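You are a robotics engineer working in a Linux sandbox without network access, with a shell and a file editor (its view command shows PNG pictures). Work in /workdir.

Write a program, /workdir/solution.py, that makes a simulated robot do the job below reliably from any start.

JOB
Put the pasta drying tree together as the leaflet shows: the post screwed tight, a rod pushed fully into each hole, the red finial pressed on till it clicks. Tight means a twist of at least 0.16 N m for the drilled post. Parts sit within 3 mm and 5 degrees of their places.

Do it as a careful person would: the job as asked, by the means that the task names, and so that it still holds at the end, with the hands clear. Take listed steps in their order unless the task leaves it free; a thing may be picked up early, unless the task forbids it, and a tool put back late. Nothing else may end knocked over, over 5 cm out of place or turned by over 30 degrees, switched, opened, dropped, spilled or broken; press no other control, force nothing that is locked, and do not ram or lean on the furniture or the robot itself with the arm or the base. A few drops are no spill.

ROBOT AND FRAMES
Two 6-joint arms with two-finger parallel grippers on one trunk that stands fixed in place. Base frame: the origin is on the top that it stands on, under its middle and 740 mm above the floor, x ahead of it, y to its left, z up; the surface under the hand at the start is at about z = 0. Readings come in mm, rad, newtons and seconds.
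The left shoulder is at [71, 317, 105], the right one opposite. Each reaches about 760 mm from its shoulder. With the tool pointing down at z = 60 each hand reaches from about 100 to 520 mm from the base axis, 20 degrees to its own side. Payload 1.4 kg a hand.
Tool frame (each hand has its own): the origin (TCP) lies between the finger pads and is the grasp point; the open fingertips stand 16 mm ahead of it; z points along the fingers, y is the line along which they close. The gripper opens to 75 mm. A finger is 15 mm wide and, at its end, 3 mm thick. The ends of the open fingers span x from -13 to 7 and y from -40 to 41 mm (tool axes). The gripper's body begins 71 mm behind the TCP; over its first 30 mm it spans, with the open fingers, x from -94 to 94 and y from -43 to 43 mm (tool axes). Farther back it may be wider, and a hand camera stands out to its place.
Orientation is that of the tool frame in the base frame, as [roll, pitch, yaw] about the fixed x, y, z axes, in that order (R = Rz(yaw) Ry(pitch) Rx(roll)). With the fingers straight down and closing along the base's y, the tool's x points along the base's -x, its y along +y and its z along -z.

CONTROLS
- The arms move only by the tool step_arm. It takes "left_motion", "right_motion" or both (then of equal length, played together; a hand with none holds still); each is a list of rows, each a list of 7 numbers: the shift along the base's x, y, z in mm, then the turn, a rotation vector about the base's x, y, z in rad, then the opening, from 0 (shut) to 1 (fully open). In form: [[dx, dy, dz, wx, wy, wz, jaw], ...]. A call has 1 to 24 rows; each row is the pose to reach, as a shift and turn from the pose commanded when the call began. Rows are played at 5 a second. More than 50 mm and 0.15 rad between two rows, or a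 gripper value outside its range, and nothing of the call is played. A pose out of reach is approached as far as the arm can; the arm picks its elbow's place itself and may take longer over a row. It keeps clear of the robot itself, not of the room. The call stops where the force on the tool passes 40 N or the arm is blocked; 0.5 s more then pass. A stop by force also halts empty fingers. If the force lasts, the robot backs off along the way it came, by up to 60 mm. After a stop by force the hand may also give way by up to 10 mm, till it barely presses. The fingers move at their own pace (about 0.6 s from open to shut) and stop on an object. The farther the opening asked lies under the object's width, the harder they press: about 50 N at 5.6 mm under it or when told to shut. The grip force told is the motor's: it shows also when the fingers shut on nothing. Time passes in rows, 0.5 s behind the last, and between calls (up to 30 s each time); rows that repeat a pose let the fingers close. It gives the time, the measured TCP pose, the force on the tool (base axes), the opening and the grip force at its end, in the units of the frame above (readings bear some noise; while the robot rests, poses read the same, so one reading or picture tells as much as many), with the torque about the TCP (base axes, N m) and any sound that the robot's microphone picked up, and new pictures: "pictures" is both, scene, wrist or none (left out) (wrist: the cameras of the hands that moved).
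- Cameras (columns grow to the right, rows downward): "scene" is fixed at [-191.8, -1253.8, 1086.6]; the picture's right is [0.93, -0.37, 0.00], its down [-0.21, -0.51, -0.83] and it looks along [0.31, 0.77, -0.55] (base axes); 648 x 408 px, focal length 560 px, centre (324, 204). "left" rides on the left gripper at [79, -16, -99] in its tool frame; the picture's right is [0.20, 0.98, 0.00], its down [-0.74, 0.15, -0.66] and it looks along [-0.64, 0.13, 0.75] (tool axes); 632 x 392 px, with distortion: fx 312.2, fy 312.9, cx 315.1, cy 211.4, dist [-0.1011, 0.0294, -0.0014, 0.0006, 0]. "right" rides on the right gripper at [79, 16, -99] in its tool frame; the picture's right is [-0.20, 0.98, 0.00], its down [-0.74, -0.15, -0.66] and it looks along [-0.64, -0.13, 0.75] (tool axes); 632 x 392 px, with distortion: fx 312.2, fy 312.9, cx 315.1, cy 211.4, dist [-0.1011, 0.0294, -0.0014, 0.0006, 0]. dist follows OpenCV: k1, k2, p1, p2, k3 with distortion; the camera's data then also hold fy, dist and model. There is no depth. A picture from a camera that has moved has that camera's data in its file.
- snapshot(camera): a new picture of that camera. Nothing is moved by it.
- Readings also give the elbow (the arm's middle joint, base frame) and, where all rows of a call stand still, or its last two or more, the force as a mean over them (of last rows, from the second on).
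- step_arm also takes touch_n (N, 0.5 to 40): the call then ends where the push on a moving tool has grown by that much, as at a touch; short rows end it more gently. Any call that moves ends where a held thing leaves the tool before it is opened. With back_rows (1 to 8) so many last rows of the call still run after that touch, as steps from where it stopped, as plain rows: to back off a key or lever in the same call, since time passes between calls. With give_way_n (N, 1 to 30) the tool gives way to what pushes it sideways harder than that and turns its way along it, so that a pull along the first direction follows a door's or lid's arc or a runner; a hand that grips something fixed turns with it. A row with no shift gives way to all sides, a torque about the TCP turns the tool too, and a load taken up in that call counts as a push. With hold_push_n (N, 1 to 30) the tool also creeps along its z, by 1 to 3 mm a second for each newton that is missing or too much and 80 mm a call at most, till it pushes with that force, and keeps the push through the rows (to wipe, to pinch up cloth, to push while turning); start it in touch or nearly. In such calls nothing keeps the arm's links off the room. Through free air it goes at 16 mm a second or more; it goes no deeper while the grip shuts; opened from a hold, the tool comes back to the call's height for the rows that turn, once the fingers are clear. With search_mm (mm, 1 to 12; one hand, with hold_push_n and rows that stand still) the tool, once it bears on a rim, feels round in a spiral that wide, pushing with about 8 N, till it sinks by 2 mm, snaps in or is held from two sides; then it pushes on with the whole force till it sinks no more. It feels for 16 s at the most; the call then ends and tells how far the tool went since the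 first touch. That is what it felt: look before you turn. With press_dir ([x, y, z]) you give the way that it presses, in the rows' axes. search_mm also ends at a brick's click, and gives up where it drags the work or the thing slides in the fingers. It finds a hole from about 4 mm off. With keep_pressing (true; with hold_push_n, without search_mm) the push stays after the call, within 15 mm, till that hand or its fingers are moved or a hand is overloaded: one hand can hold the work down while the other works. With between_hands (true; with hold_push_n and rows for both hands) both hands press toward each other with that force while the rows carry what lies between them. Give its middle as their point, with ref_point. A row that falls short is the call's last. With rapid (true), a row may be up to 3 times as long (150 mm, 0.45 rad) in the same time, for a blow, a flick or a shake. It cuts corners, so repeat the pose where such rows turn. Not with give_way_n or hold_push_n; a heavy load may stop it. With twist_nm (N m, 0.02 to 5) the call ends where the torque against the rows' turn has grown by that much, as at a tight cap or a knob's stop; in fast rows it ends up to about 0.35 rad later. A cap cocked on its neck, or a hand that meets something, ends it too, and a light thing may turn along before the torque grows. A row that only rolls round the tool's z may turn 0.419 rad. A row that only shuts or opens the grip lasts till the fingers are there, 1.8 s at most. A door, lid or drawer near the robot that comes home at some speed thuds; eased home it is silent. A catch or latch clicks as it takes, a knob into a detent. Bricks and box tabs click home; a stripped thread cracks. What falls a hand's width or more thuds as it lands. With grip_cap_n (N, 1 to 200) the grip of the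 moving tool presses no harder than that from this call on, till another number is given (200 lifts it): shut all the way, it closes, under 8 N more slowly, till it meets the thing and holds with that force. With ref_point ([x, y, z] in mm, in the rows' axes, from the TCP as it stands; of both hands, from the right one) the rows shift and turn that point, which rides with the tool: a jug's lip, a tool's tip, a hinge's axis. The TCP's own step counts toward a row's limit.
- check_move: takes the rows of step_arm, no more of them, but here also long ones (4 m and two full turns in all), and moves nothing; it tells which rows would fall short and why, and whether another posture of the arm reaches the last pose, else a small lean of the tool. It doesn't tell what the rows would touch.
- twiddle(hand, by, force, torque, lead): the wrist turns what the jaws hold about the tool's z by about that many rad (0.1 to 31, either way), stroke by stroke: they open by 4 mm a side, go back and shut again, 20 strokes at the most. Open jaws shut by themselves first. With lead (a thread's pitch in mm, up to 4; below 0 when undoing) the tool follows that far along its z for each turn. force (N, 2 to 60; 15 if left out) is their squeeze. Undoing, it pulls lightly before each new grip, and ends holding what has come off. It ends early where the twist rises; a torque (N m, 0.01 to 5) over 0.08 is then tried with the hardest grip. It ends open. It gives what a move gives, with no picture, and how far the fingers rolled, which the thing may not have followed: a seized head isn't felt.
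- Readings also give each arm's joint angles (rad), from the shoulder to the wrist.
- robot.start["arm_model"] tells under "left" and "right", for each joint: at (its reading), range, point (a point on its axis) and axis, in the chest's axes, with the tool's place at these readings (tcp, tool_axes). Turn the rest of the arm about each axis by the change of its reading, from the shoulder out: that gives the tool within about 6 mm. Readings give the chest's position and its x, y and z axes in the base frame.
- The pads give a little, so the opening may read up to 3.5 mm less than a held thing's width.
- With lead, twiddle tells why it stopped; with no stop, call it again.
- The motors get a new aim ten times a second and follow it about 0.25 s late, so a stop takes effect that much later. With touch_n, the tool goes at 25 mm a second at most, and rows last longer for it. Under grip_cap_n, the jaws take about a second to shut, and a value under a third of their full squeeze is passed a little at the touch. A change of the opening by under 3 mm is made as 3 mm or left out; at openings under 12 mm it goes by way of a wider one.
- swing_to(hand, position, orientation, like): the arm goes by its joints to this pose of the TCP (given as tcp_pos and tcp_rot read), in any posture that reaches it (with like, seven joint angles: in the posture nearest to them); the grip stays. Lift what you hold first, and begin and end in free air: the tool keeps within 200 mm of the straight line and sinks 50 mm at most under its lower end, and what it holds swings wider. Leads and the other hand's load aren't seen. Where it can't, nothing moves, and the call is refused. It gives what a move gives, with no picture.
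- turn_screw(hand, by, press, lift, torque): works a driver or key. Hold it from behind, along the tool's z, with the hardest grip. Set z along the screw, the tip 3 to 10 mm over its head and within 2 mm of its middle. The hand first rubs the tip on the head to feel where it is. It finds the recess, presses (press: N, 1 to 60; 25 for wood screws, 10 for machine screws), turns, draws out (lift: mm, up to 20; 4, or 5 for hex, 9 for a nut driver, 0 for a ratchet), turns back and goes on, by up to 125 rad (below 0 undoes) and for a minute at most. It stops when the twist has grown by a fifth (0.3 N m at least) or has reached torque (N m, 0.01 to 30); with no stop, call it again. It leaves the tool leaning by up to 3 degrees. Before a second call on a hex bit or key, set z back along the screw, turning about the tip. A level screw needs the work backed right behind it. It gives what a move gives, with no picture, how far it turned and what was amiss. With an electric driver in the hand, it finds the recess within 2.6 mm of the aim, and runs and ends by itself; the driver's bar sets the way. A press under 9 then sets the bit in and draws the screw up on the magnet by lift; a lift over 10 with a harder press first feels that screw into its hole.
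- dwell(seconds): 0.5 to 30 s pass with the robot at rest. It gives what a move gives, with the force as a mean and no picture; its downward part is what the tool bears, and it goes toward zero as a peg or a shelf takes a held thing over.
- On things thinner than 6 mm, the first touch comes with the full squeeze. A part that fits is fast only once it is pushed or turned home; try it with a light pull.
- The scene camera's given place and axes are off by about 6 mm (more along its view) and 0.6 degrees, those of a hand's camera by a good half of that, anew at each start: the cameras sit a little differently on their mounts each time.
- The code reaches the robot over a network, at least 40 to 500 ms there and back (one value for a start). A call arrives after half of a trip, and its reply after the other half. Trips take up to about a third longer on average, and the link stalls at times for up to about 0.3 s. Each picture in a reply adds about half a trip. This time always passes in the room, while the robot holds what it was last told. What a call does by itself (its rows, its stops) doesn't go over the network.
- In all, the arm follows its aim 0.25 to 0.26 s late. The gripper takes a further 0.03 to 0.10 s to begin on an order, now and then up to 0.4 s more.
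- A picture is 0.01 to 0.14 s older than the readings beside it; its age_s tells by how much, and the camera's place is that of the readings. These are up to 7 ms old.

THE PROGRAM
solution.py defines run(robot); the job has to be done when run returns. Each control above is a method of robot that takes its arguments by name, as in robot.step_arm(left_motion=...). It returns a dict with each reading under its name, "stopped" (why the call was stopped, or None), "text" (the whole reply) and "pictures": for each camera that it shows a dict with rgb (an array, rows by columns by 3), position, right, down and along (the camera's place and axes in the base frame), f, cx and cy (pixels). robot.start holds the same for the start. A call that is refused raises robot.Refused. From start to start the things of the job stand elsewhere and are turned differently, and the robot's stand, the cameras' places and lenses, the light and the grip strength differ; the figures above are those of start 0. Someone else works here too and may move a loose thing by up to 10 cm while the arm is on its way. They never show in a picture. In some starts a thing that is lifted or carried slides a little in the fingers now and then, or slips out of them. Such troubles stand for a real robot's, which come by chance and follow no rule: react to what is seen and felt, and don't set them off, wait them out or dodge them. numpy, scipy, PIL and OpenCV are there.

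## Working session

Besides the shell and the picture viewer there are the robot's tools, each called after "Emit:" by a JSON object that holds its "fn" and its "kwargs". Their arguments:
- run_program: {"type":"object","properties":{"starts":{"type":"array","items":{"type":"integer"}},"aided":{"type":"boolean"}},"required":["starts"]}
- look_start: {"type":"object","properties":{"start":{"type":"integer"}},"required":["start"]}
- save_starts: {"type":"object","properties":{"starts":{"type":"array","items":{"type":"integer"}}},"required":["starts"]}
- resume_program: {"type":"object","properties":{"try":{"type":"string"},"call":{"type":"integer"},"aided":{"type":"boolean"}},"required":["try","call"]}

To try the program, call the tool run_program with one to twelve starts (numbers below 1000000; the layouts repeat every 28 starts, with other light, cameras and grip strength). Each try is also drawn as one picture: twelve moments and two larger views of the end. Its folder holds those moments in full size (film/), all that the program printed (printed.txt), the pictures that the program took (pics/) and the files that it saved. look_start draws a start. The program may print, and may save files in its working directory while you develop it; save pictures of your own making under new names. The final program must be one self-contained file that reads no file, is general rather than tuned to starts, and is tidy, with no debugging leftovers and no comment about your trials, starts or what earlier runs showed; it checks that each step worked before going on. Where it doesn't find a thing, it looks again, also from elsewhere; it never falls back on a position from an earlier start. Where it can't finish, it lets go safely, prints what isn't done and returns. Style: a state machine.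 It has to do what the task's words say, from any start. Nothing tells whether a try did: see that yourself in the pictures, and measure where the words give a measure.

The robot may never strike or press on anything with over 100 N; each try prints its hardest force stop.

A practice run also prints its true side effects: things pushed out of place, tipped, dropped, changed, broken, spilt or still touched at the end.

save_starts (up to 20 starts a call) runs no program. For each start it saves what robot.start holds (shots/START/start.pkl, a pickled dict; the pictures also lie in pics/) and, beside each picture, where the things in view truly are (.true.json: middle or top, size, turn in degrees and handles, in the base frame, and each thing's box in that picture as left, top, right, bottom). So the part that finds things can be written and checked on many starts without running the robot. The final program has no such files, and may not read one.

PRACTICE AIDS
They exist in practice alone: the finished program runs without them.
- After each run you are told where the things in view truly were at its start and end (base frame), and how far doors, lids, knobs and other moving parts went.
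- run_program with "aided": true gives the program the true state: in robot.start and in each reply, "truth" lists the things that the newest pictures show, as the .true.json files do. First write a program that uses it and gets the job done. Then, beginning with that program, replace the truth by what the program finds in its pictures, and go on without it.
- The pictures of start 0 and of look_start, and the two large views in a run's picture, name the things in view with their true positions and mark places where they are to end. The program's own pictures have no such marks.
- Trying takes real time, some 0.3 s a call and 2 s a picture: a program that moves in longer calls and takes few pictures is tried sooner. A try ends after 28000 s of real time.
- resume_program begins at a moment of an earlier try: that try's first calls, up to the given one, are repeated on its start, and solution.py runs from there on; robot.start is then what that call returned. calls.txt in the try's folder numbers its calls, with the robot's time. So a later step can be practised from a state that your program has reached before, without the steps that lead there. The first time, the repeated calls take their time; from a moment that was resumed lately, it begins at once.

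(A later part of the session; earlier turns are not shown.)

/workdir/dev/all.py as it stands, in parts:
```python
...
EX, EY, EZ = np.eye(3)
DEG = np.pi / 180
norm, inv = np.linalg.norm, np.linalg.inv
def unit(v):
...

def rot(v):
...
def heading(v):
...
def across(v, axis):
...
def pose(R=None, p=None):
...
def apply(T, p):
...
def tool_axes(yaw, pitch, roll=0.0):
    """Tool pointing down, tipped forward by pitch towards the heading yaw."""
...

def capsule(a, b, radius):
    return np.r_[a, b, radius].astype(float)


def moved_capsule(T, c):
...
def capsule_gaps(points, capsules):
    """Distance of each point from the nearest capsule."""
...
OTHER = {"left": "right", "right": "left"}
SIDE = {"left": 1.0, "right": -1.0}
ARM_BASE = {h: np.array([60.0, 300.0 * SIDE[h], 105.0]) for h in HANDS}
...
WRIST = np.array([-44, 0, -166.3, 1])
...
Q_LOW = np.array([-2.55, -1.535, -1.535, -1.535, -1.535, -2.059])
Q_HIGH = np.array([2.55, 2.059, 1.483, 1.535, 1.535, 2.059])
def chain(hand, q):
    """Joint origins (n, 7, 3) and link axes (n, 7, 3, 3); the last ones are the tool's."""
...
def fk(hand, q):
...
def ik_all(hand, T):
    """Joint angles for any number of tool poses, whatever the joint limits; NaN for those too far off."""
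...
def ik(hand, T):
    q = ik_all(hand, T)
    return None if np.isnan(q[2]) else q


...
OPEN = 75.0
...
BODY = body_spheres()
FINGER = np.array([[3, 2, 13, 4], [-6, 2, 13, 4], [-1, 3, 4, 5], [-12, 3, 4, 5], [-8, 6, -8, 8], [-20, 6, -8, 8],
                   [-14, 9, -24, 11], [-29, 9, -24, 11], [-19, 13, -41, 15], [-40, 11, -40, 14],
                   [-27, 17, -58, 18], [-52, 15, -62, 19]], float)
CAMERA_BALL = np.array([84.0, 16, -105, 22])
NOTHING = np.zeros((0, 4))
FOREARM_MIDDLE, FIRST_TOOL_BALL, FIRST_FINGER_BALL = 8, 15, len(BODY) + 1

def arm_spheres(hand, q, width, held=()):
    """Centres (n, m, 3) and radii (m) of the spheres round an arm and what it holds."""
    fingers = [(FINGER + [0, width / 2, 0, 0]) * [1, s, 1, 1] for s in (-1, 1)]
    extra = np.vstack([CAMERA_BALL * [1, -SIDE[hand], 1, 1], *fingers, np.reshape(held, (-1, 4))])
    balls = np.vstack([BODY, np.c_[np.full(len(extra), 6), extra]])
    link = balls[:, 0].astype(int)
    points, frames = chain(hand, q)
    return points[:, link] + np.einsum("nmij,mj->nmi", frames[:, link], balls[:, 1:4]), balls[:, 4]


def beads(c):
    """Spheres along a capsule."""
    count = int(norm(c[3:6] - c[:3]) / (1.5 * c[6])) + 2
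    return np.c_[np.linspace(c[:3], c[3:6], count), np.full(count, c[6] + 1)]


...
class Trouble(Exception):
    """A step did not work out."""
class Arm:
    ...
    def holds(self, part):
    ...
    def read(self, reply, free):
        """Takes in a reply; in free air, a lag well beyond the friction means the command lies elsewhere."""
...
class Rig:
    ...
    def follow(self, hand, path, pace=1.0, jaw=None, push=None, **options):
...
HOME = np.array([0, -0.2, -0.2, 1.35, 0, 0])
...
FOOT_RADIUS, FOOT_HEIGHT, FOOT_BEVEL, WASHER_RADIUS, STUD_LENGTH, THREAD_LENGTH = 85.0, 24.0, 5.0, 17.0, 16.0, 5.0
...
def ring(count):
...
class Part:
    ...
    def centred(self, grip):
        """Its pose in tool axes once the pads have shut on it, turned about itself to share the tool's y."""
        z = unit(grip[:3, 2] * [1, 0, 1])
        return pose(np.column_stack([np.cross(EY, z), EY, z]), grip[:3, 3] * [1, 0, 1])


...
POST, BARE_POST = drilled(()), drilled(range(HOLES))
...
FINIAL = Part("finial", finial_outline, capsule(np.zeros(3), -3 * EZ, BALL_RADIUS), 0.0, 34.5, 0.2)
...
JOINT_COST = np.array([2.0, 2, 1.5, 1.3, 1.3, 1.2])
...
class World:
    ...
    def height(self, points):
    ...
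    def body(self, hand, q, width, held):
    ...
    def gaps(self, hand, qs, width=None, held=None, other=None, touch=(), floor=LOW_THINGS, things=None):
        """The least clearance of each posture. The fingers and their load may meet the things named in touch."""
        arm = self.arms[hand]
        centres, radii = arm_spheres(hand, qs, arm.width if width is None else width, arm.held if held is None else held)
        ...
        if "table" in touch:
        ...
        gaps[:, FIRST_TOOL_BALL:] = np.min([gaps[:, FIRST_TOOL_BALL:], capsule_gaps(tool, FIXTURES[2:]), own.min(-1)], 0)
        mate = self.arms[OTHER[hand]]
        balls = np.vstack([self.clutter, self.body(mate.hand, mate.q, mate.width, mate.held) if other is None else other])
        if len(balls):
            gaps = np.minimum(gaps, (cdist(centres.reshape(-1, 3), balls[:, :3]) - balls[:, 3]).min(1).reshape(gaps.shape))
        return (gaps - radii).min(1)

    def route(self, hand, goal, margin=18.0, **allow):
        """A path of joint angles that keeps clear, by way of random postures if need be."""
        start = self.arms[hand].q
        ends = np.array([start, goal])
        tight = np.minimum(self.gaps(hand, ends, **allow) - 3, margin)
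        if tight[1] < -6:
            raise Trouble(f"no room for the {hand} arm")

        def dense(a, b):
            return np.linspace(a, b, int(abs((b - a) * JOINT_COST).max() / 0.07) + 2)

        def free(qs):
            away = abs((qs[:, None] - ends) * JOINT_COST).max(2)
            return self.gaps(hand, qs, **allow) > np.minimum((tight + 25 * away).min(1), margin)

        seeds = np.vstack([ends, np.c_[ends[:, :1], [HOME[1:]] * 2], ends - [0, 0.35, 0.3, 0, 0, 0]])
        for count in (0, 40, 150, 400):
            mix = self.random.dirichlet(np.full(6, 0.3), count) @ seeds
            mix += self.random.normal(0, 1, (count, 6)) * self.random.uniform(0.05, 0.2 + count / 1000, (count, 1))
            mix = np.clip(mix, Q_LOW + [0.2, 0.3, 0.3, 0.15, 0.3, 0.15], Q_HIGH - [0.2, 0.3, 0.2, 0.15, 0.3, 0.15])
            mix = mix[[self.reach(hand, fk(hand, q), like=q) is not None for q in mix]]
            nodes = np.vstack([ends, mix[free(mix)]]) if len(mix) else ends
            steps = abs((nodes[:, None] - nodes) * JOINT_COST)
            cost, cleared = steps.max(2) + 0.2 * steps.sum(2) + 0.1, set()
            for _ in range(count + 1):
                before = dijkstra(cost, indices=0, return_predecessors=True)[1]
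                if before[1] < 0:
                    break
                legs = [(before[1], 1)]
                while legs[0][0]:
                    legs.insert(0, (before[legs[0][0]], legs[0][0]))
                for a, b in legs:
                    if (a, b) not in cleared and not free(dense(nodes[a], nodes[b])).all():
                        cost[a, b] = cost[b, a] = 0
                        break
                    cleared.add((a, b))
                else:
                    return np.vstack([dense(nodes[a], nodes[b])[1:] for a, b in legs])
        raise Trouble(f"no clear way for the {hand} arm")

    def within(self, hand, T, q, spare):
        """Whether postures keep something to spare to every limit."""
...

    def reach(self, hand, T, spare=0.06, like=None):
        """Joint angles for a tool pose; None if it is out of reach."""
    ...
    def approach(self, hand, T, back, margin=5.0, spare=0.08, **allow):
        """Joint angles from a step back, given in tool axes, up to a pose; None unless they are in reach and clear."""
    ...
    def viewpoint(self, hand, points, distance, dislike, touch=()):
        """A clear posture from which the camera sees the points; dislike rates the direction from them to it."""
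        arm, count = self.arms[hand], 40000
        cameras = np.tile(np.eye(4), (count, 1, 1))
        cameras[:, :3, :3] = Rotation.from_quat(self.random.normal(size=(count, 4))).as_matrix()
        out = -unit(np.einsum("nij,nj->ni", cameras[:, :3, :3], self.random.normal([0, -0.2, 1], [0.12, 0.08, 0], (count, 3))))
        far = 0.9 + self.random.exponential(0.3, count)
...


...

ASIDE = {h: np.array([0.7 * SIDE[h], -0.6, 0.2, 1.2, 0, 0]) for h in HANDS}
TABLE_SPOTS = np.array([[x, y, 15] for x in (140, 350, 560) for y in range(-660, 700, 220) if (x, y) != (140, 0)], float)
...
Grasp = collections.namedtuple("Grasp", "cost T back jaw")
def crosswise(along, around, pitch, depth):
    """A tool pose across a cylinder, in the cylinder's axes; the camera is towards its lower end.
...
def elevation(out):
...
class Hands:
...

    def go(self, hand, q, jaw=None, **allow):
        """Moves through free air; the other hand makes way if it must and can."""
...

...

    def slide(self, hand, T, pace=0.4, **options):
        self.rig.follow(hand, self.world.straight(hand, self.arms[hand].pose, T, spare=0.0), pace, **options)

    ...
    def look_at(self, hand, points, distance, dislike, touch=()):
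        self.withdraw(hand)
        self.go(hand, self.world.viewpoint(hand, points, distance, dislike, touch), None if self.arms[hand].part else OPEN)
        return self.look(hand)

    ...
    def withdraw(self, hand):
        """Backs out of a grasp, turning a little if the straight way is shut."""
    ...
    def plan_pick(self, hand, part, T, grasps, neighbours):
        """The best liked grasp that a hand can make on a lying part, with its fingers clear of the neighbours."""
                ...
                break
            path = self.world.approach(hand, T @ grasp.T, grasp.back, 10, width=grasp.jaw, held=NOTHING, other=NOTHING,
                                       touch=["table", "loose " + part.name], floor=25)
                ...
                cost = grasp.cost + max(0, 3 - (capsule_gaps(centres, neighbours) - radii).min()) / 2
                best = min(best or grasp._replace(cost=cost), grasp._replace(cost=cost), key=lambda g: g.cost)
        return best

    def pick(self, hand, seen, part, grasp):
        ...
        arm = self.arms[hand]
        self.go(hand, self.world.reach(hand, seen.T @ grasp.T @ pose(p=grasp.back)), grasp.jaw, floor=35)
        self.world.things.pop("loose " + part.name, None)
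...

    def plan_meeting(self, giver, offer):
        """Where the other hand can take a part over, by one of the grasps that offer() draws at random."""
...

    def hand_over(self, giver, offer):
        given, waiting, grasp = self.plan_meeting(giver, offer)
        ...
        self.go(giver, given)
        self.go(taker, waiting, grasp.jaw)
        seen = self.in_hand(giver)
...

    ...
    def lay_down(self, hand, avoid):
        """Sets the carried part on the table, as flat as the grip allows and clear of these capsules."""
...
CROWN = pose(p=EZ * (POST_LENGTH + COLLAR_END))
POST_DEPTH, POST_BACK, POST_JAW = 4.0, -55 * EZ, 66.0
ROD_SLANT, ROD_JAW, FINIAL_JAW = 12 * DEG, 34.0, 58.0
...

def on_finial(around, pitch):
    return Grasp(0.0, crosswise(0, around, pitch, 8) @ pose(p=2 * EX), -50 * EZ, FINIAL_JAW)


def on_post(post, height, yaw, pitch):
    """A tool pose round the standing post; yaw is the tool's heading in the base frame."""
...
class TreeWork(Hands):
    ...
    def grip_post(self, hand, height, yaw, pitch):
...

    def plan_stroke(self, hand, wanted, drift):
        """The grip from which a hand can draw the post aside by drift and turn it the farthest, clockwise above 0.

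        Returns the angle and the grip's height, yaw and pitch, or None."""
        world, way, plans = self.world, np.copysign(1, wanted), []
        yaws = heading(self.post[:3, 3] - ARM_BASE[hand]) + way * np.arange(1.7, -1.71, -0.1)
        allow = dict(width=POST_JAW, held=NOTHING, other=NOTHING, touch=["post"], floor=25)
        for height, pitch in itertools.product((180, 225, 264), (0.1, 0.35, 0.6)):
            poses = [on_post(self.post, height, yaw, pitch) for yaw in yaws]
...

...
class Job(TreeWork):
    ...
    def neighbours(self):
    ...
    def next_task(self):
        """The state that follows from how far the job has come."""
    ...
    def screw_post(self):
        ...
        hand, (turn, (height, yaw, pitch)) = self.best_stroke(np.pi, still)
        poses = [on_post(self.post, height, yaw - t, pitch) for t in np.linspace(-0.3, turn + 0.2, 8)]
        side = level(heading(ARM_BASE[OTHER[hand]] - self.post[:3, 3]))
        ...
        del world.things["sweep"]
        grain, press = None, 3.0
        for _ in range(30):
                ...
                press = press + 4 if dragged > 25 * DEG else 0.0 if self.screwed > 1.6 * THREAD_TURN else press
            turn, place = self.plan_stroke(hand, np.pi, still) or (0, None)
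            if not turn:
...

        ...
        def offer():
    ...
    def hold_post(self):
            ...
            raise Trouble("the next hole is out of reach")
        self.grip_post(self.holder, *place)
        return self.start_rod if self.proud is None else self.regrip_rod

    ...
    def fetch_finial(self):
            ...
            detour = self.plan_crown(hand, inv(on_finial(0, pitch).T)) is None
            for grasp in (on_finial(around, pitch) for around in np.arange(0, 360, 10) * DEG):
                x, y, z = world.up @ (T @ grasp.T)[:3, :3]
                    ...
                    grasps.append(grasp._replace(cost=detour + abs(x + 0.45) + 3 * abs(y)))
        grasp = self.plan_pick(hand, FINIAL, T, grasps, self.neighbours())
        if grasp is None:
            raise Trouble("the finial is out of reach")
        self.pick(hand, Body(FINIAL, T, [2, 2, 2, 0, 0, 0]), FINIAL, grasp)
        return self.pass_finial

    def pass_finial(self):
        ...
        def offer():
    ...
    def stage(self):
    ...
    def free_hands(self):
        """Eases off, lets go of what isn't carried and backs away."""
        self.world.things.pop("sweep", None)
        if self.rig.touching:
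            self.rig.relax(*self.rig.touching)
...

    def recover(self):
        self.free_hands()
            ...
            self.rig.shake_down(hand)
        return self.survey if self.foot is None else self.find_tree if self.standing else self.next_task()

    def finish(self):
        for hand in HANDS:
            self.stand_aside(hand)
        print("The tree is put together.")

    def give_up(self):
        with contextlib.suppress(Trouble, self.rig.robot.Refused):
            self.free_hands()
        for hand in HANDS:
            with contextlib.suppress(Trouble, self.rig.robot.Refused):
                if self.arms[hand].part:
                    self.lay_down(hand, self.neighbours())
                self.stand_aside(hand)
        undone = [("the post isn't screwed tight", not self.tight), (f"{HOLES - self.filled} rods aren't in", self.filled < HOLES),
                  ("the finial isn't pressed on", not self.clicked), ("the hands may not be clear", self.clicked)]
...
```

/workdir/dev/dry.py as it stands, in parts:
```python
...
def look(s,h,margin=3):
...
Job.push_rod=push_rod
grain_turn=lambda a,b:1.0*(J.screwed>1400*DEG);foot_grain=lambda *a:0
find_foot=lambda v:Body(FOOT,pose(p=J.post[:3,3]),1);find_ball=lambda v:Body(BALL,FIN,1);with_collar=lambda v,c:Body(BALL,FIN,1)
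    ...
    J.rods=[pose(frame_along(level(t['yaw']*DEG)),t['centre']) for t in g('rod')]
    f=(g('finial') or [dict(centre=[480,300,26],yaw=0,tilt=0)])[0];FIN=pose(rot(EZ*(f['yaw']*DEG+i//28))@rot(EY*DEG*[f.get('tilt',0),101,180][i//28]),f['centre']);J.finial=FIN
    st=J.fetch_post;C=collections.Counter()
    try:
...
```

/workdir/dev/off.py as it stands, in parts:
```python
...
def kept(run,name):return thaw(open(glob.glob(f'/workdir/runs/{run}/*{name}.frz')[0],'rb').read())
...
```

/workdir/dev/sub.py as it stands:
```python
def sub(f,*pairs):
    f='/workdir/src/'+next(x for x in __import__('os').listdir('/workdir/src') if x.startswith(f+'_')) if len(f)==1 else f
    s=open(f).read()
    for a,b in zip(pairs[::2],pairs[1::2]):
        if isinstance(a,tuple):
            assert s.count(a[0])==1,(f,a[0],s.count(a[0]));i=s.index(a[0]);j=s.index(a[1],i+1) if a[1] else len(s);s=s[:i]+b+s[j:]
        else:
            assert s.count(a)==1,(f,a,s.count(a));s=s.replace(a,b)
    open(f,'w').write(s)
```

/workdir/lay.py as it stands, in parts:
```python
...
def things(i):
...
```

```bash
cd /workdir && cat > /tmp/ed.py <<'E'
exec(open('dev/sub.py').read())
sub('a','def capsule(a, b, radius):','''def random_turns(random, count):
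    """That many poses at the origin, turned every way."""
    poses = np.tile(np.eye(4), (count, 1, 1))
    poses[:, :3, :3] = Rotation.from_quat(random.normal(size=(count, 4))).as_matrix()
    return poses


def capsule(a, b, radius):''')
sub('f','''        cameras = np.tile(np.eye(4), (count, 1, 1))
        cameras[:, :3, :3] = Rotation.from_quat(self.random.normal(size=(count, 4))).as_matrix()
''','''        cameras = random_turns(self.random, count)
''')
sub('g',('    def plan_meeting','    def hand_over'),'''    def meetings(self, giver, grasps):
        """Random pairs of a pose of the giving hand and a grasp that the other hand can reach, the easiest first."""
        world, taker, arm = self.world, OTHER[giver], self.arms[giver]
        tools = random_turns(world.random, 100000)
        tools[:, :3, 3] = world.random.uniform([140, -420, 90], [520, 420, 460], (len(tools), 3))
        given = ik_all(giver, tools)
        easy = np.flatnonzero(world.within(giver, tools, given, 0.15))[:6000]
        easy = easy[world.gaps(giver, given[easy], OPEN, other=NOTHING) > 20].repeat(60)
        tools, given, choice = tools[easy], given[easy], world.random.integers(len(grasps), size=len(easy))
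        targets = tools @ arm.grip @ np.array([grasp.T for grasp in grasps])[choice]
        taken = ik_all(taker, targets)
        cost = sum(np.maximum(0, 0.4 - slack(q)) + 0.15 * q[:, 4] ** 2 for q in (given, taken))
        cost += 0.05 * abs((given - arm.q) * JOINT_COST).max(1) + tools[:, 2, 3] / 200 + abs(tools[:, 1, 3]) / 600
        cost += np.array([grasp.cost for grasp in grasps])[choice]
        easy = np.flatnonzero(world.within(taker, targets, taken, 0.15))
        return [(tools[i], grasps[choice[i]]) for i in easy[np.argsort(cost[easy])]]

    def plan_meeting(self, giver, offer):
        """Where the other hand can take a part over, by one of the grasps that offer() draws at random."""
        world, taker, arm = self.world, OTHER[giver], self.arms[giver]

        def room(grasp):
            gaps = [tool_gap(giver, arm.width + slack, arm.grip @ grasp.T @ pose(p=t * grasp.back), width)
                    for slack, t, width in ((0, 0, arm.width), (14, 0, arm.width), (0, 0, grasp.jaw), (0, 0.5, grasp.jaw), (0, 1, grasp.jaw))]
            return min(gaps)

        offers = [(grasp, room(grasp)) for grasp in (offer() for _ in range(600))]
        grasps = [grasp._replace(cost=grasp.cost + max(0, 6 - gap) / 6) for grasp, gap in offers if gap > 1]
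        for tool, grasp in self.meetings(giver, grasps) if grasps else ():
            giving = world.approach(giver, tool, -55 * EZ, 15, width=OPEN, held=NOTHING, other=NOTHING)
            taking = world.approach(taker, tool @ arm.grip @ grasp.T, grasp.back, 20, width=grasp.jaw, other=NOTHING)
            if giving is not None and taking is not None:
                palm = world.body(giver, giving[-1], arm.width, NOTHING)[:FIRST_FINGER_BALL]
                if world.gaps(taker, taking, grasp.jaw, other=palm).min() > 18:
                    return giving[-1], taking[0], grasp
        raise Trouble("the hands find no place to meet")

''')
sub('g','arm.width + slack, arm','arm.width + eased, arm','for slack, t, width','for eased, t, width')
sub('c','def beads(c):','''def tool_gap(hand, width, T, other_width):
    """The clearance between a hand's gripper and the other one, whose pose T is given in the first one's axes."""
    mine, theirs = (np.vstack([BODY[FIRST_TOOL_BALL:, 1:], tool_spheres(h, w)]) for h, w in ((hand, width), (OTHER[hand], other_width)))
    return (cdist(mine[:, :3], apply(T, theirs[:, :3])) - mine[:, 3:] - theirs[:, 3]).min()


def beads(c):''',('def arm_spheres','    balls = np.vstack([BODY'),'''def tool_spheres(hand, width):
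    fingers = [(FINGER + [0, width / 2, 0, 0]) * [1, s, 1, 1] for s in (-1, 1)]
    return np.vstack([CAMERA_BALL * [1, -SIDE[hand], 1, 1], *fingers])


def arm_spheres(hand, q, width, held=()):
    """Centres (n, m, 3) and radii (m) of the spheres round an arm and what it holds."""
    extra = np.vstack([tool_spheres(hand, width), np.reshape(held, (-1, 4))])
''')
E
python3 /tmp/ed.py; cat > dry <<'E'
#!/bin/bash
cd /workdir; export OMP_NUM_THREADS=1; echo "$@" | tr ' ' '\n' | timeout 570 xargs -P2 -n1 python3 dev/dry.py 2>&1 | uniq -c | sed 's/^ *//' | cut -c1-220
E
chmod +x dry; ./dry 0 8 3 17
```

```text
1    ! pass_finial 9 no clear way for the left arm [('pass_finial', 2351), ('hand_over', 1695), ('go', 1544), ('route', 1426)]
3    ! press_finial 9 the finial doesn't click home [('press_finial', 2418)]
1 Not done: the finial isn't pressed on.
1 0 FAIL [28, 28, 28, 28, 27, 27, 27, 27, 28, 28] pass 2 find 6 sim 1356 cpu 45
1    ! start_rod 2 no clear way for the left arm [('start_rod', 2221), ('go', 1544), ('route', 1426)]
1    ! start_rod 3 no clear way for the left arm [('start_rod', 2221), ('go', 1544), ('route', 1426)]
3    ! press_finial 9 the finial doesn't click home [('press_finial', 2418)]
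1 Not done: the finial isn't pressed on.
1 8 FAIL [28, 28, 28, 28, 28, 29, 29, 29, 29, 29] pass 1 find 6 sim 1369 cpu 52
3    ! fetch_finial 9 the finial is out of reach [('fetch_finial', 2334)]
1 Not done: the finial isn't pressed on.
1 17 FAIL [29, 29, 30, 28, 28, 28, 28, 28, 28, 28] pass -1 find 4 sim 1257 cpu 44
2    ! pass_rod 8 no clear way for the left arm [('pass_rod', 2194), ('hand_over', 1696), ('go', 1544), ('route', 1426)]
3    ! press_finial 9 the finial doesn't click home [('press_finial', 2418)]
1 Not done: the finial isn't pressed on.
1 3 FAIL [28, 28, 28, 27, 27, 27, 28, 28, 28, 28] pass 1 find 6 sim 1316 cpu 52
```

```bash
cd /workdir && cat > /tmp/ed.py <<'E'
exec(open('dev/sub.py').read())
sub('f',('    def route(self','    def within'),'''    def route(self, hand, goal, margin=18.0, **allow):
        """A path of joint angles that keeps clear; if need be, random branches grow from both ends till they meet."""
        ends = np.array([self.arms[hand].q, goal])
        tight = np.minimum(self.gaps(hand, ends, **allow) - 3, margin)
        if tight[1] < -6:
            raise Trouble(f"no room for the {hand} arm")

        def dense(a, b):
            return np.linspace(a, b, int(abs((b - a) * JOINT_COST).max() / 0.07) + 2)[1:]

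        def free(qs):
            away = abs((qs[:, None] - ends) * JOINT_COST).max(2)
            wrist = chain(hand, qs * [0, 1, 1, 1, 1, 1])[0][:, 4, 0] - ARM_BASE[hand][0]
            return (wrist > 55) & (self.gaps(hand, qs, **allow) > np.minimum((tight + 20 * away).min(1), margin))

        def nearest(branches, q):
            return branches[norm((np.array([branch[-1] for branch in branches]) - q) * JOINT_COST, axis=1).argmin()]

        def shortened(stops):
            qs, path = np.vstack([dense(a, b) for a, b in zip(stops, stops[1:])]), stops[:1]
            while len(qs):
                far = next((i for i in range(len(qs) - 1, 0, -3) if free(dense(path[-1], qs[i])).all()), 0)
                path, qs = path + list(dense(path[-1], qs[far])), qs[far + 1:]
            return np.array(path[1:])

        seeds = np.vstack([ends, np.c_[ends[:, :1], [HOME[1:]] * 2], ends - [0, 0.35, 0.3, 0, 0, 0]])
        sides, tip = [[[q]] for q in ends], goal
        for attempt in range(1500):
            if tip is not None and free(dense(*(nearest(side, tip)[-1] for side in sides))).all():
                return shortened(nearest(sides[0], tip) + nearest(sides[1], tip)[::-1])
            target = self.random.normal(self.random.dirichlet(np.full(6, 0.3)) @ seeds, self.random.uniform(0, 0.2 + attempt ** 0.5 / 30))
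            target = np.clip(target, Q_LOW + [0.2, 0.3, 0.6, 0.15, 0.3, 0.15], Q_HIGH - [0.2, 0.3, 0.15, 0.15, 0.3, 0.15])
            branch = nearest(sides[attempt % 2], target)
            qs = dense(branch[-1], target)
            count = np.r_[free(qs), False].argmin()
            tip = qs[count * 3 // 4] if count > 1 else None
            if tip is not None:
                sides[attempt % 2].append(branch + [tip])
        raise Trouble(f"no clear way for the {hand} arm")

''')
sub('g',('            path = self.world.approach(hand, T @ grasp.T, grasp.back, 10','                best = min(best or'),'''            allow = dict(width=grasp.jaw, held=NOTHING, other=NOTHING, touch=["table", "loose " + part.name])
            path = self.world.approach(hand, T @ grasp.T, grasp.back, 6, 0.05, floor=0, **allow)
            if path is not None:
                centres, radii = arm_spheres(hand, path, grasp.jaw)
                cost = grasp.cost + max(0, 3 - (capsule_gaps(centres, neighbours) - radii).min()) / 2
                cost += max(0, 12 - self.world.gaps(hand, path, floor=25, **allow).min()) / 3 + 20 * max(0, 0.1 - slack(path).min())
''','self.world.reach(hand, seen.T @ grasp.T @ pose(p=grasp.back))','self.world.reach(hand, seen.T @ grasp.T @ pose(p=grasp.back), 0.0)')
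sub('e','''        z = unit(grip[:3, 2] * [1, 0, 1])
        return pose(np.column_stack([np.cross(EY, z), EY, z]), grip[:3, 3] * [1, 0, 1])''','''        z = unit(grip[:3, 2] * [1, self is FINIAL, 1])
        y = unit(across(EY, z))
        return pose(np.column_stack([np.cross(y, z), y, z]), grip[:3, 3] * [1, 0, 1])''')
sub('h','''def on_finial(around, pitch):
    return Grasp(0.0, crosswise(0, around, pitch, 8) @ pose(p=2 * EX), -50 * EZ, FINIAL_JAW)''','''def on_finial(around, pitch, skew=0.0):
    return Grasp(0.0, crosswise(0, around, pitch, 8) @ pose(rot(EZ * skew)) @ pose(p=2 * EX), -50 * EZ, FINIAL_JAW)''')
sub('i',('            for grasp in (on_finial(around','        grasp = self.plan_pick(hand, FINIAL'),'''            for around, skew in itertools.product(np.arange(0, 360, 10) * DEG, (0, -0.3, 0.3)):
                grasp = on_finial(around, pitch, skew)
                x, y, z = world.up @ (T @ grasp.T)[:3, :3]
                if z < -0.6 and abs(y) < 0.3:
                    grasps.append(grasp._replace(cost=detour + abs(x + 0.45) + 3 * abs(y) + 5 * abs(skew)))
''')
sub('dev/dry.py',"grain_turn=lambda","Job.see_finial=lambda s,h:(s.post@CROWN,0)\ngrain_turn=lambda")
E
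python3 /tmp/ed.py; ./dry 0 8 3 17 1 2 4 5 6 7 9 10 11 12 13 14
```

```text
1 The tree is put together.
1 0 done [28, 28, 28, 28, 27, 27, 27, 27, 28, 28] pass 1 find 3 sim 1293 cpu 35
1 The tree is put together.
1 8 done [28, 28, 28, 28, 28, 29, 29, 29, 29, 29] pass 2 find 2 sim 1262 cpu 39
1 The tree is put together.
1 3 done [28, 28, 28, 27, 27, 27, 28, 28, 28, 28] pass 1 find 2 sim 1190 cpu 36
3    ! fetch_finial 9 the finial is out of reach [('fetch_finial', 2337)]
1 Not done: the finial isn't pressed on.
1 17 FAIL [29, 29, 30, 28, 28, 28, 28, 28, 28, 28] pass -1 find 4 sim 1251 cpu 40
1 The tree is put together.
1 1 done [28, 29, 29, 29, 28, 28, 28, 28, 28, 28] pass 1 find 3 sim 1293 cpu 42
1    ! hold_post 1 no room for the right arm [('hold_post', 2205), ('grip_post', 1855), ('go', 1545), ('route', 1394)]
1 The tree is put together.
1 2 done [28, 28, 28, 28, 28, 28, 28, 28, 28, 28] pass 3 find 3 sim 1295 cpu 43
1    ! hold_post 8 no room for the right arm [('hold_post', 2205), ('grip_post', 1855), ('go', 1545), ('route', 1394)]
1 The tree is put together.
1 4 done [28, 28, 28, 28, 28, 28, 28, 28, 28, 28] pass 1 find 3 sim 1287 cpu 44
1 The tree is put together.
1 5 done [28, 28, 28, 27, 26, 26, 26, 27, 27, 28] pass 1 find 2 sim 1199 cpu 38
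1 The tree is put together.
1 6 done [28, 28, 28, 28, 28, 28, 28, 28, 28, 28] pass 1 find 2 sim 1251 cpu 42
1 The tree is put together.
1 7 done [28, 28, 28, 28, 28, 28, 28, 28, 28, 28] pass 1 find 2 sim 1247 cpu 42
1 The tree is put together.
1 9 done [29, 29, 29, 30, 28, 28, 28, 28, 28, 28] pass 1 find 2 sim 1175 cpu 37
1 The tree is put together.
1 10 done [28, 28, 28, 28, 26, 26, 26, 27, 27, 28] pass 1 find 2 sim 1224 cpu 37
1    ! screw_post 0 the left arm can't reach [('screw_post', 2098), ('look_at', 1562), ('go', 1538)]
1    ! screw_post 0 no clear way for the left arm [('screw_post', 2098), ('look_at', 1562), ('go', 1545), ('route', 1427)]
1    ! screw_post 0 the left arm can't reach [('screw_post', 2098), ('look_at', 1562), ('go', 1538)]
1 Not done: the post isn't screwed tight; 9 rods aren't in; the finial isn't pressed on.
1 12 FAIL [] pass -1 find 2 sim 58 cpu 7
1 The tree is put together.
1 11 done [28, 28, 28, 28, 27, 27, 28, 28, 28, 28] pass 1 find 3 sim 1277 cpu 42
3    ! screw_post 0 the left arm can't reach [('screw_post', 2098), ('look_at', 1562), ('go', 1538)]
1 Not done: the post isn't screwed tight; 9 rods aren't in; the finial isn't pressed on.
1 14 FAIL [] pass -1 find 2 sim 58 cpu 5
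1 The tree is put together.
1 13 done [28, 28, 28, 30, 29, 29, 29, 29, 29, 30] pass 1 find 2 sim 1267 cpu 44
```

```bash
cd /workdir && cat > /tmp/t.py <<'E'
exec(open('dev/off.py').read())
J=kept('028_start17','fetch_post');w=J.world
print(fk('left',ASIDE['left'])[:3,3],fk('left',np.array([.5,-.2,-.1,1.,0,0]))[:3,3],w.height(J.finial[:3,3]),w.up*100)
c=np.array([690.4,412.4,12.]);hd=heading(c-ARM_BASE['left']);print(hd/DEG,w.height(c))
for pitch in np.arange(.5,1.01,.05):
    R=[]
    for dy in (-.3,-.15,0):
      for roll in (0,.3,-.3):
        A=tool_axes(hd+dy,pitch,roll);T=pose(A,c-A@[-2,0,8]);q=ik('left',T)
        R.append('   -    ' if q is None else '%5.2f %2d'%(q[2],w.gaps('left',q,58,NOTHING,NOTHING,['table'],0)[0]))
    print(round(pitch,2),' | '.join(R))
E
OMP_NUM_THREADS=1 python3 /tmp/t.py
```

```text
[219.9 434.7 270.5] [357.8 462.7 305. ] 19.110395679090452 [  1.3   0.3 100. ]
10.109571632595918 20.865743694809634
0.5    -     |    -     |    -     |    -     |    -     |    -     |    -     |    -     |    -    
0.55    -     |    -     |    -     |    -     |    -     |    -     |    -     |    -     |    -    
0.6    -     |    -     |    -     |    -     |    -     |    -     |    -     |    -     |    -    
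0.65    -     |    -     |    -     |    -     |    -     |    -     |    -     |    -     |    -    
0.7 -1.14 28 | -0.97 27 |    -     | -1.00 28 | -0.92 27 | -1.02 33 | -0.97 28 | -0.94 27 | -0.94 33
0.75 -0.86 21 | -0.78 20 | -0.92 26 | -0.79 21 | -0.74 20 | -0.80 26 | -0.77 21 | -0.75 20 | -0.75 27
0.8 -0.70 14 | -0.63 13 | -0.74 20 | -0.64 14 | -0.60 13 | -0.65 20 | -0.62 14 | -0.61 13 | -0.61 20
0.85 -0.58  7 | -0.52  6 | -0.61 13 | -0.52  7 | -0.49  6 | -0.53 13 | -0.50  6 | -0.49  6 | -0.49 13
0.9 -0.47  0 | -0.42  0 | -0.50  6 | -0.42  0 | -0.39  0 | -0.43  6 | -0.40  0 | -0.39  0 | -0.39  6
0.95 -0.38 -7 | -0.33 -7 | -0.41  0 | -0.33 -7 | -0.30 -7 | -0.34  0 | -0.31 -7 | -0.30 -7 | -0.30  0
1.0 -0.30 -14 | -0.26 -14 | -0.33 -7 | -0.25 -14 | -0.23 -14 | -0.26 -7 | -0.24 -14 | -0.23 -15 | -0.23 -7
```

```bash
cd /workdir && cat > /tmp/ed.py <<'E'
exec(open('dev/sub.py').read())
sub('g',('    def go(self','    def slide'),'''    def go(self, hand, q, jaw=None, oust=True, **allow):
        """Moves through free air; with oust, the other hand makes way if it must and can."""
        if q is None:
            raise Trouble(f"the {hand} arm can't reach")
        self.withdraw(hand)
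        allow["width"] = max(self.arms[hand].width, jaw or 0)
        if oust and OTHER[hand] not in self.rig.touching and \\
                self.world.gaps(hand, q, **allow) < min(25, self.world.gaps(hand, q, other=NOTHING, **allow)):
            self.stand_aside(OTHER[hand])
        self.rig.follow(hand, self.world.route(hand, q, **allow), 0.75 if self.arms[hand].part is POST else 1.0, jaw)

    def stand_aside(self, hand):
        if abs(self.arms[hand].q - ASIDE[hand]).max() > 0.1:
            self.go(hand, ASIDE[hand], oust=False)

''','None if self.arms[hand].part else OPEN)','None if self.arms[hand].part else OPEN, False)','self.go(taker, waiting, grasp.jaw)','self.go(taker, waiting, grasp.jaw, False)',
'[0.7 * SIDE[h], -0.6, 0.2, 1.2, 0, 0]','[0.7 * SIDE[h], -0.45, 0.15, 1.15, 0, 0]')
sub('h','''        allow = dict(width=POST_JAW, held=NOTHING, other=NOTHING, touch=["post"], floor=25)
        for height, pitch''','''        mate = self.arms[OTHER[hand]]
        other = world.body(mate.hand, mate.q if watched else ASIDE[mate.hand], mate.width, NOTHING) + [0, 0, 0, 15]
        allow = dict(width=POST_JAW, held=NOTHING, other=other, touch=["post"], floor=25)
        for height, pitch''','def plan_stroke(self, hand, wanted, drift):','def plan_stroke(self, hand, wanted, drift, watched=False):',
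'''        Returns the angle and the grip's height, yaw and pitch, or None."""''','''        Unless it watches, the other hand stands aside. Returns the angle and the grip's height, yaw and pitch, or None."""''')
sub('i',('        poses = [on_post(self.post, height, yaw - t, pitch)','        grain, press = None'),'''        self.stand_aside(hand)
        self.withdraw(OTHER[hand])
        for share in (0.65, 0.5, 0.35, 0.2):
            poses = [on_post(self.post, height, yaw - turn * (0.5 + t), pitch) for t in np.linspace(-share, share, 8)]
            world.things["sweep"] = [moved_capsule(T, capsule(WRIST[:3], [x, 0, -100], 55)) for T in poses for x in (-60, 65)]
            watch = world.viewpoint(OTHER[hand], apply(self.post, FOOT_RADIUS * ring(8)), 250, lambda o: 2 * abs(elevation(o) - 0.7), ["post"])
            del world.things["sweep"]
            if watch is not None:
                break
        self.go(OTHER[hand], watch, OPEN)
        view = self.look(OTHER[hand])
''','self.plan_stroke(hand, np.pi, still) or','self.plan_stroke(hand, np.pi, still, True) or','        self.world.things.pop("sweep", None)\n','',
'''        self.grip_post(self.holder, *place)
''','''        palm = self.world.body(self.holder, ik(self.holder, on_post(self.post, *place)), POST_JAW, NOTHING)
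        if self.world.gaps(self.pusher, self.arms[self.pusher].q, other=palm, things={}, floor=0) < 25:
            self.stand_aside(self.pusher)
        self.grip_post(self.holder, *place)
''')
sub('dev/dry.py',"J.finial=FIN\n","J.finial=FIN;print(FIN) if os.environ.get('V') else 0\n")
E
python3 /tmp/ed.py; V=1 ./dry 12 14 45 | grep -v together
```

```text
1 [[  0.6   0.8   0.  202. ]
1  [ -0.8   0.6   0.  682. ]
1  [  0.    0.    1.   18. ]
1  [  0.    0.    0.    1. ]]
3    ! find_tree 0 no clear way for the left arm [('find_tree', 2126), ('stand_aside', 1548), ('go', 1544), ('route', 1427)]
1 Not done: 9 rods aren't in; the finial isn't pressed on.
1 14 FAIL [] pass -1 find 3 sim 268 cpu 13
1 [[ -0.   -1.    0.2 693. ]
1  [ -0.2   0.3   0.9 400. ]
1  [ -1.    0.   -0.2  18. ]
1  [  0.    0.    0.    1. ]]
3    ! fetch_finial 9 the finial is out of reach [('fetch_finial', 2344)]
1 Not done: the finial isn't pressed on.
1 45 FAIL [] pass -1 find 4 sim 507 cpu 18
1 [[ -0.9   0.5   0.  285. ]
1  [ -0.5  -0.9   0.  665. ]
1  [  0.    0.    1.   26. ]
1  [  0.    0.    0.    1. ]]
1 12 done [29, 29, 30, 28, 28, 28, 28, 28, 28, 28] pass 1 find 3 sim 1226 cpu 38
```

```bash
cd /workdir && cat > /tmp/ed.py <<'E'
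exec(open('dev/sub.py').read())
sub('g',('        if oust and OTHER[hand] not in','    def slide'),'''        other, path = OTHER[hand], None
        if oust and (other not in self.rig.touching or self.arms[other].jaw):
            if self.world.gaps(hand, q, **allow) >= min(25, self.world.gaps(hand, q, other=NOTHING, **allow)):
                path = self.world.route(hand, q, 300, **allow)
            if path is None:
                self.go(other, ASIDE[other], oust=False)
        if path is None:
            path = self.world.route(hand, q, 2000, **allow)
        self.rig.follow(hand, path, 0.75 if self.arms[hand].part is POST else 1.0, jaw)

    def stand_aside(self, hand):
        if abs(self.arms[hand].q - ASIDE[hand]).max() > 0.1:
            self.go(hand, ASIDE[hand])

''')
sub('f','def route(self, hand, goal, margin=18.0','def route(self, hand, goal, attempts, margin=18.0','''            raise Trouble(f"no room for the {hand} arm")''','''            return None''','range(1500):\n            if tip','range(attempts):\n            if tip',
'''        raise Trouble(f"no clear way for the {hand} arm")''','        return None','that keeps clear; if need be','that keeps clear, or None. If need be')
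sub('c','< 3.5','< 2.3 + part.width / 10',"arm can't reach",'arm finds no way')
sub('i','(0, -0.3, 0.3)):\n                grasp = on_finial','np.arange(-5, 6) * 0.3):\n                grasp = on_finial',
'''FINIAL, grasp)
        return self.pass_finial
''','''FINIAL, grasp)
        return self.pass_finial if abs(grasp.T[2, 1]) < 0.4 else self.put_back
''','''    def recover(self):''','''    def put_back(self):
        """Lays down what is carried, to take it up afresh."""
        for hand, arm in self.arms.items():
            if arm.part:
                self.post = self.post if self.standing else None
                self.lay_down(hand, self.neighbours())
                self.last_seen = arm.pose[:3, 3]
        return self.next_task()

    def recover(self):''','''        return self.survey if self.foot is None else''','''        if self.setbacks[self.stage()] == 4:
            self.put_back()
        return self.survey if self.foot is None else''')
E
python3 /tmp/ed.py; ./dry 14 45 17 15 16 18 19 20 21 22 23 24 25 26 27 | grep -v together
```

```text
3    ! fetch_finial 9 the finial is out of reach [('fetch_finial', 2349)]
1 Not done: the finial isn't pressed on.
1 45 FAIL [] pass -1 find 4 sim 508 cpu 24
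1 14 done [29, 29, 30, 28, 28, 28, 28, 28, 28, 28] pass 1 find 2 sim 1229 cpu 40
3    ! fetch_finial 9 the finial is out of reach [('fetch_finial', 2349)]
1 Not done: the finial isn't pressed on.
1 17 FAIL [29, 29, 30, 28, 28, 28, 28, 28, 28, 28] pass -1 find 4 sim 1265 cpu 48
1 15 done [29, 29, 30, 28, 28, 28, 28, 28, 28, 28] pass 1 find 2 sim 1244 cpu 40
1 16 done [28, 28, 28, 28, 28, 28, 28, 28, 28, 28] pass 2 find 2 sim 1280 cpu 44
1 18 done [29, 29, 29, 30, 28, 28, 28, 28, 28, 28] pass 1 find 2 sim 1264 cpu 42
1 19 done [28, 28, 28, 30, 28, 28, 28, 28, 28, 28] pass 0 find 2 sim 1218 cpu 39
1 20 done [28, 28, 28, 28, 28, 28, 28, 28, 28, 28] pass 1 find 2 sim 1271 cpu 43
1 21 done [28, 28, 28, 27, 27, 27, 28, 28, 28, 28] pass 2 find 2 sim 1256 cpu 41
1 22 done [28, 28, 28, 28, 28, 28, 28, 28, 28, 28] pass 1 find 2 sim 1257 cpu 45
1 23 done [29, 29, 30, 28, 28, 28, 28, 28, 28, 28] pass 1 find 2 sim 1230 cpu 41
1 24 done [29, 29, 30, 28, 28, 28, 28, 28, 28, 28] pass 1 find 2 sim 1270 cpu 41
1 25 done [28, 28, 30, 28, 28, 28, 28, 28, 28, 28] pass 1 find 3 sim 1292 cpu 37
1 26 done [28, 28, 28, 26, 26, 26, 27, 27, 28, 28] pass 1 find 3 sim 1324 cpu 44
1 27 done [28, 28, 28, 28, 28, 28, 28, 28, 28, 28] pass 1 find 2 sim 1240 cpu 42
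```

```bash
cd /workdir && cat > /tmp/t.py <<'E'
exec(open('dev/off.py').read())
J=kept('028_start17','fetch_post');w=J.world
T=pose(rot(EZ*174*DEG)@rot(EY*101*DEG),[690.4,412.4,12.])
for pitch in np.arange(-180,180,6)*DEG:
  for around in np.arange(0,360,10)*DEG:
    g=on_finial(around,pitch);x,y,z=w.up@(T@g.T)[:3,:3]
    if z<-.6 and abs(y)<.1:
        Q=[ik('left',T@g.T@pose(p=t*g.back)) for t in(0,1)]
        if Q[0] is not None:print(round(x,2),*[(q*100).round() for q in Q],w.gaps('left',np.array(Q),58,NOTHING,NOTHING,['table'],0))
E
OMP_NUM_THREADS=1 python3 /tmp/t.py
```

```text
0.4 [  23.  113.  -92.   98.  -13. -283.] [  24.  100.  -84.  104.  -13. -282.] [55.7 59.5]
0.5 [  24.  100.  -60.   69.  -16. -284.] [  26.   84.  -50.   75.  -17. -282.] [45.8 58.1]
0.58 [  25.   92.  -39.   46.  -20. -285.] [  27.   76.  -26.   50.  -21. -283.] [33.6 57.7]
0.67 [  26.   88.  -23.   24.  -23. -286.] [  28.   70.   -8.   27.  -25. -284.] [21.1 58.4]
0.74 [  26.   86.  -11.    3.  -27. -288.] [  29.   68.    7.    4.  -29. -286.] [ 8.4 42.1]
-0.74 [ 23. 101. -64.  41. -24.  23.] [ 25.  80. -40.  38. -26.  25.] [11.2 44.9]
-0.67 [  22.  117. -101.   72.  -21.   25.] [ 24.  93. -70.  66. -22.  26.] [26.  62.1]
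```

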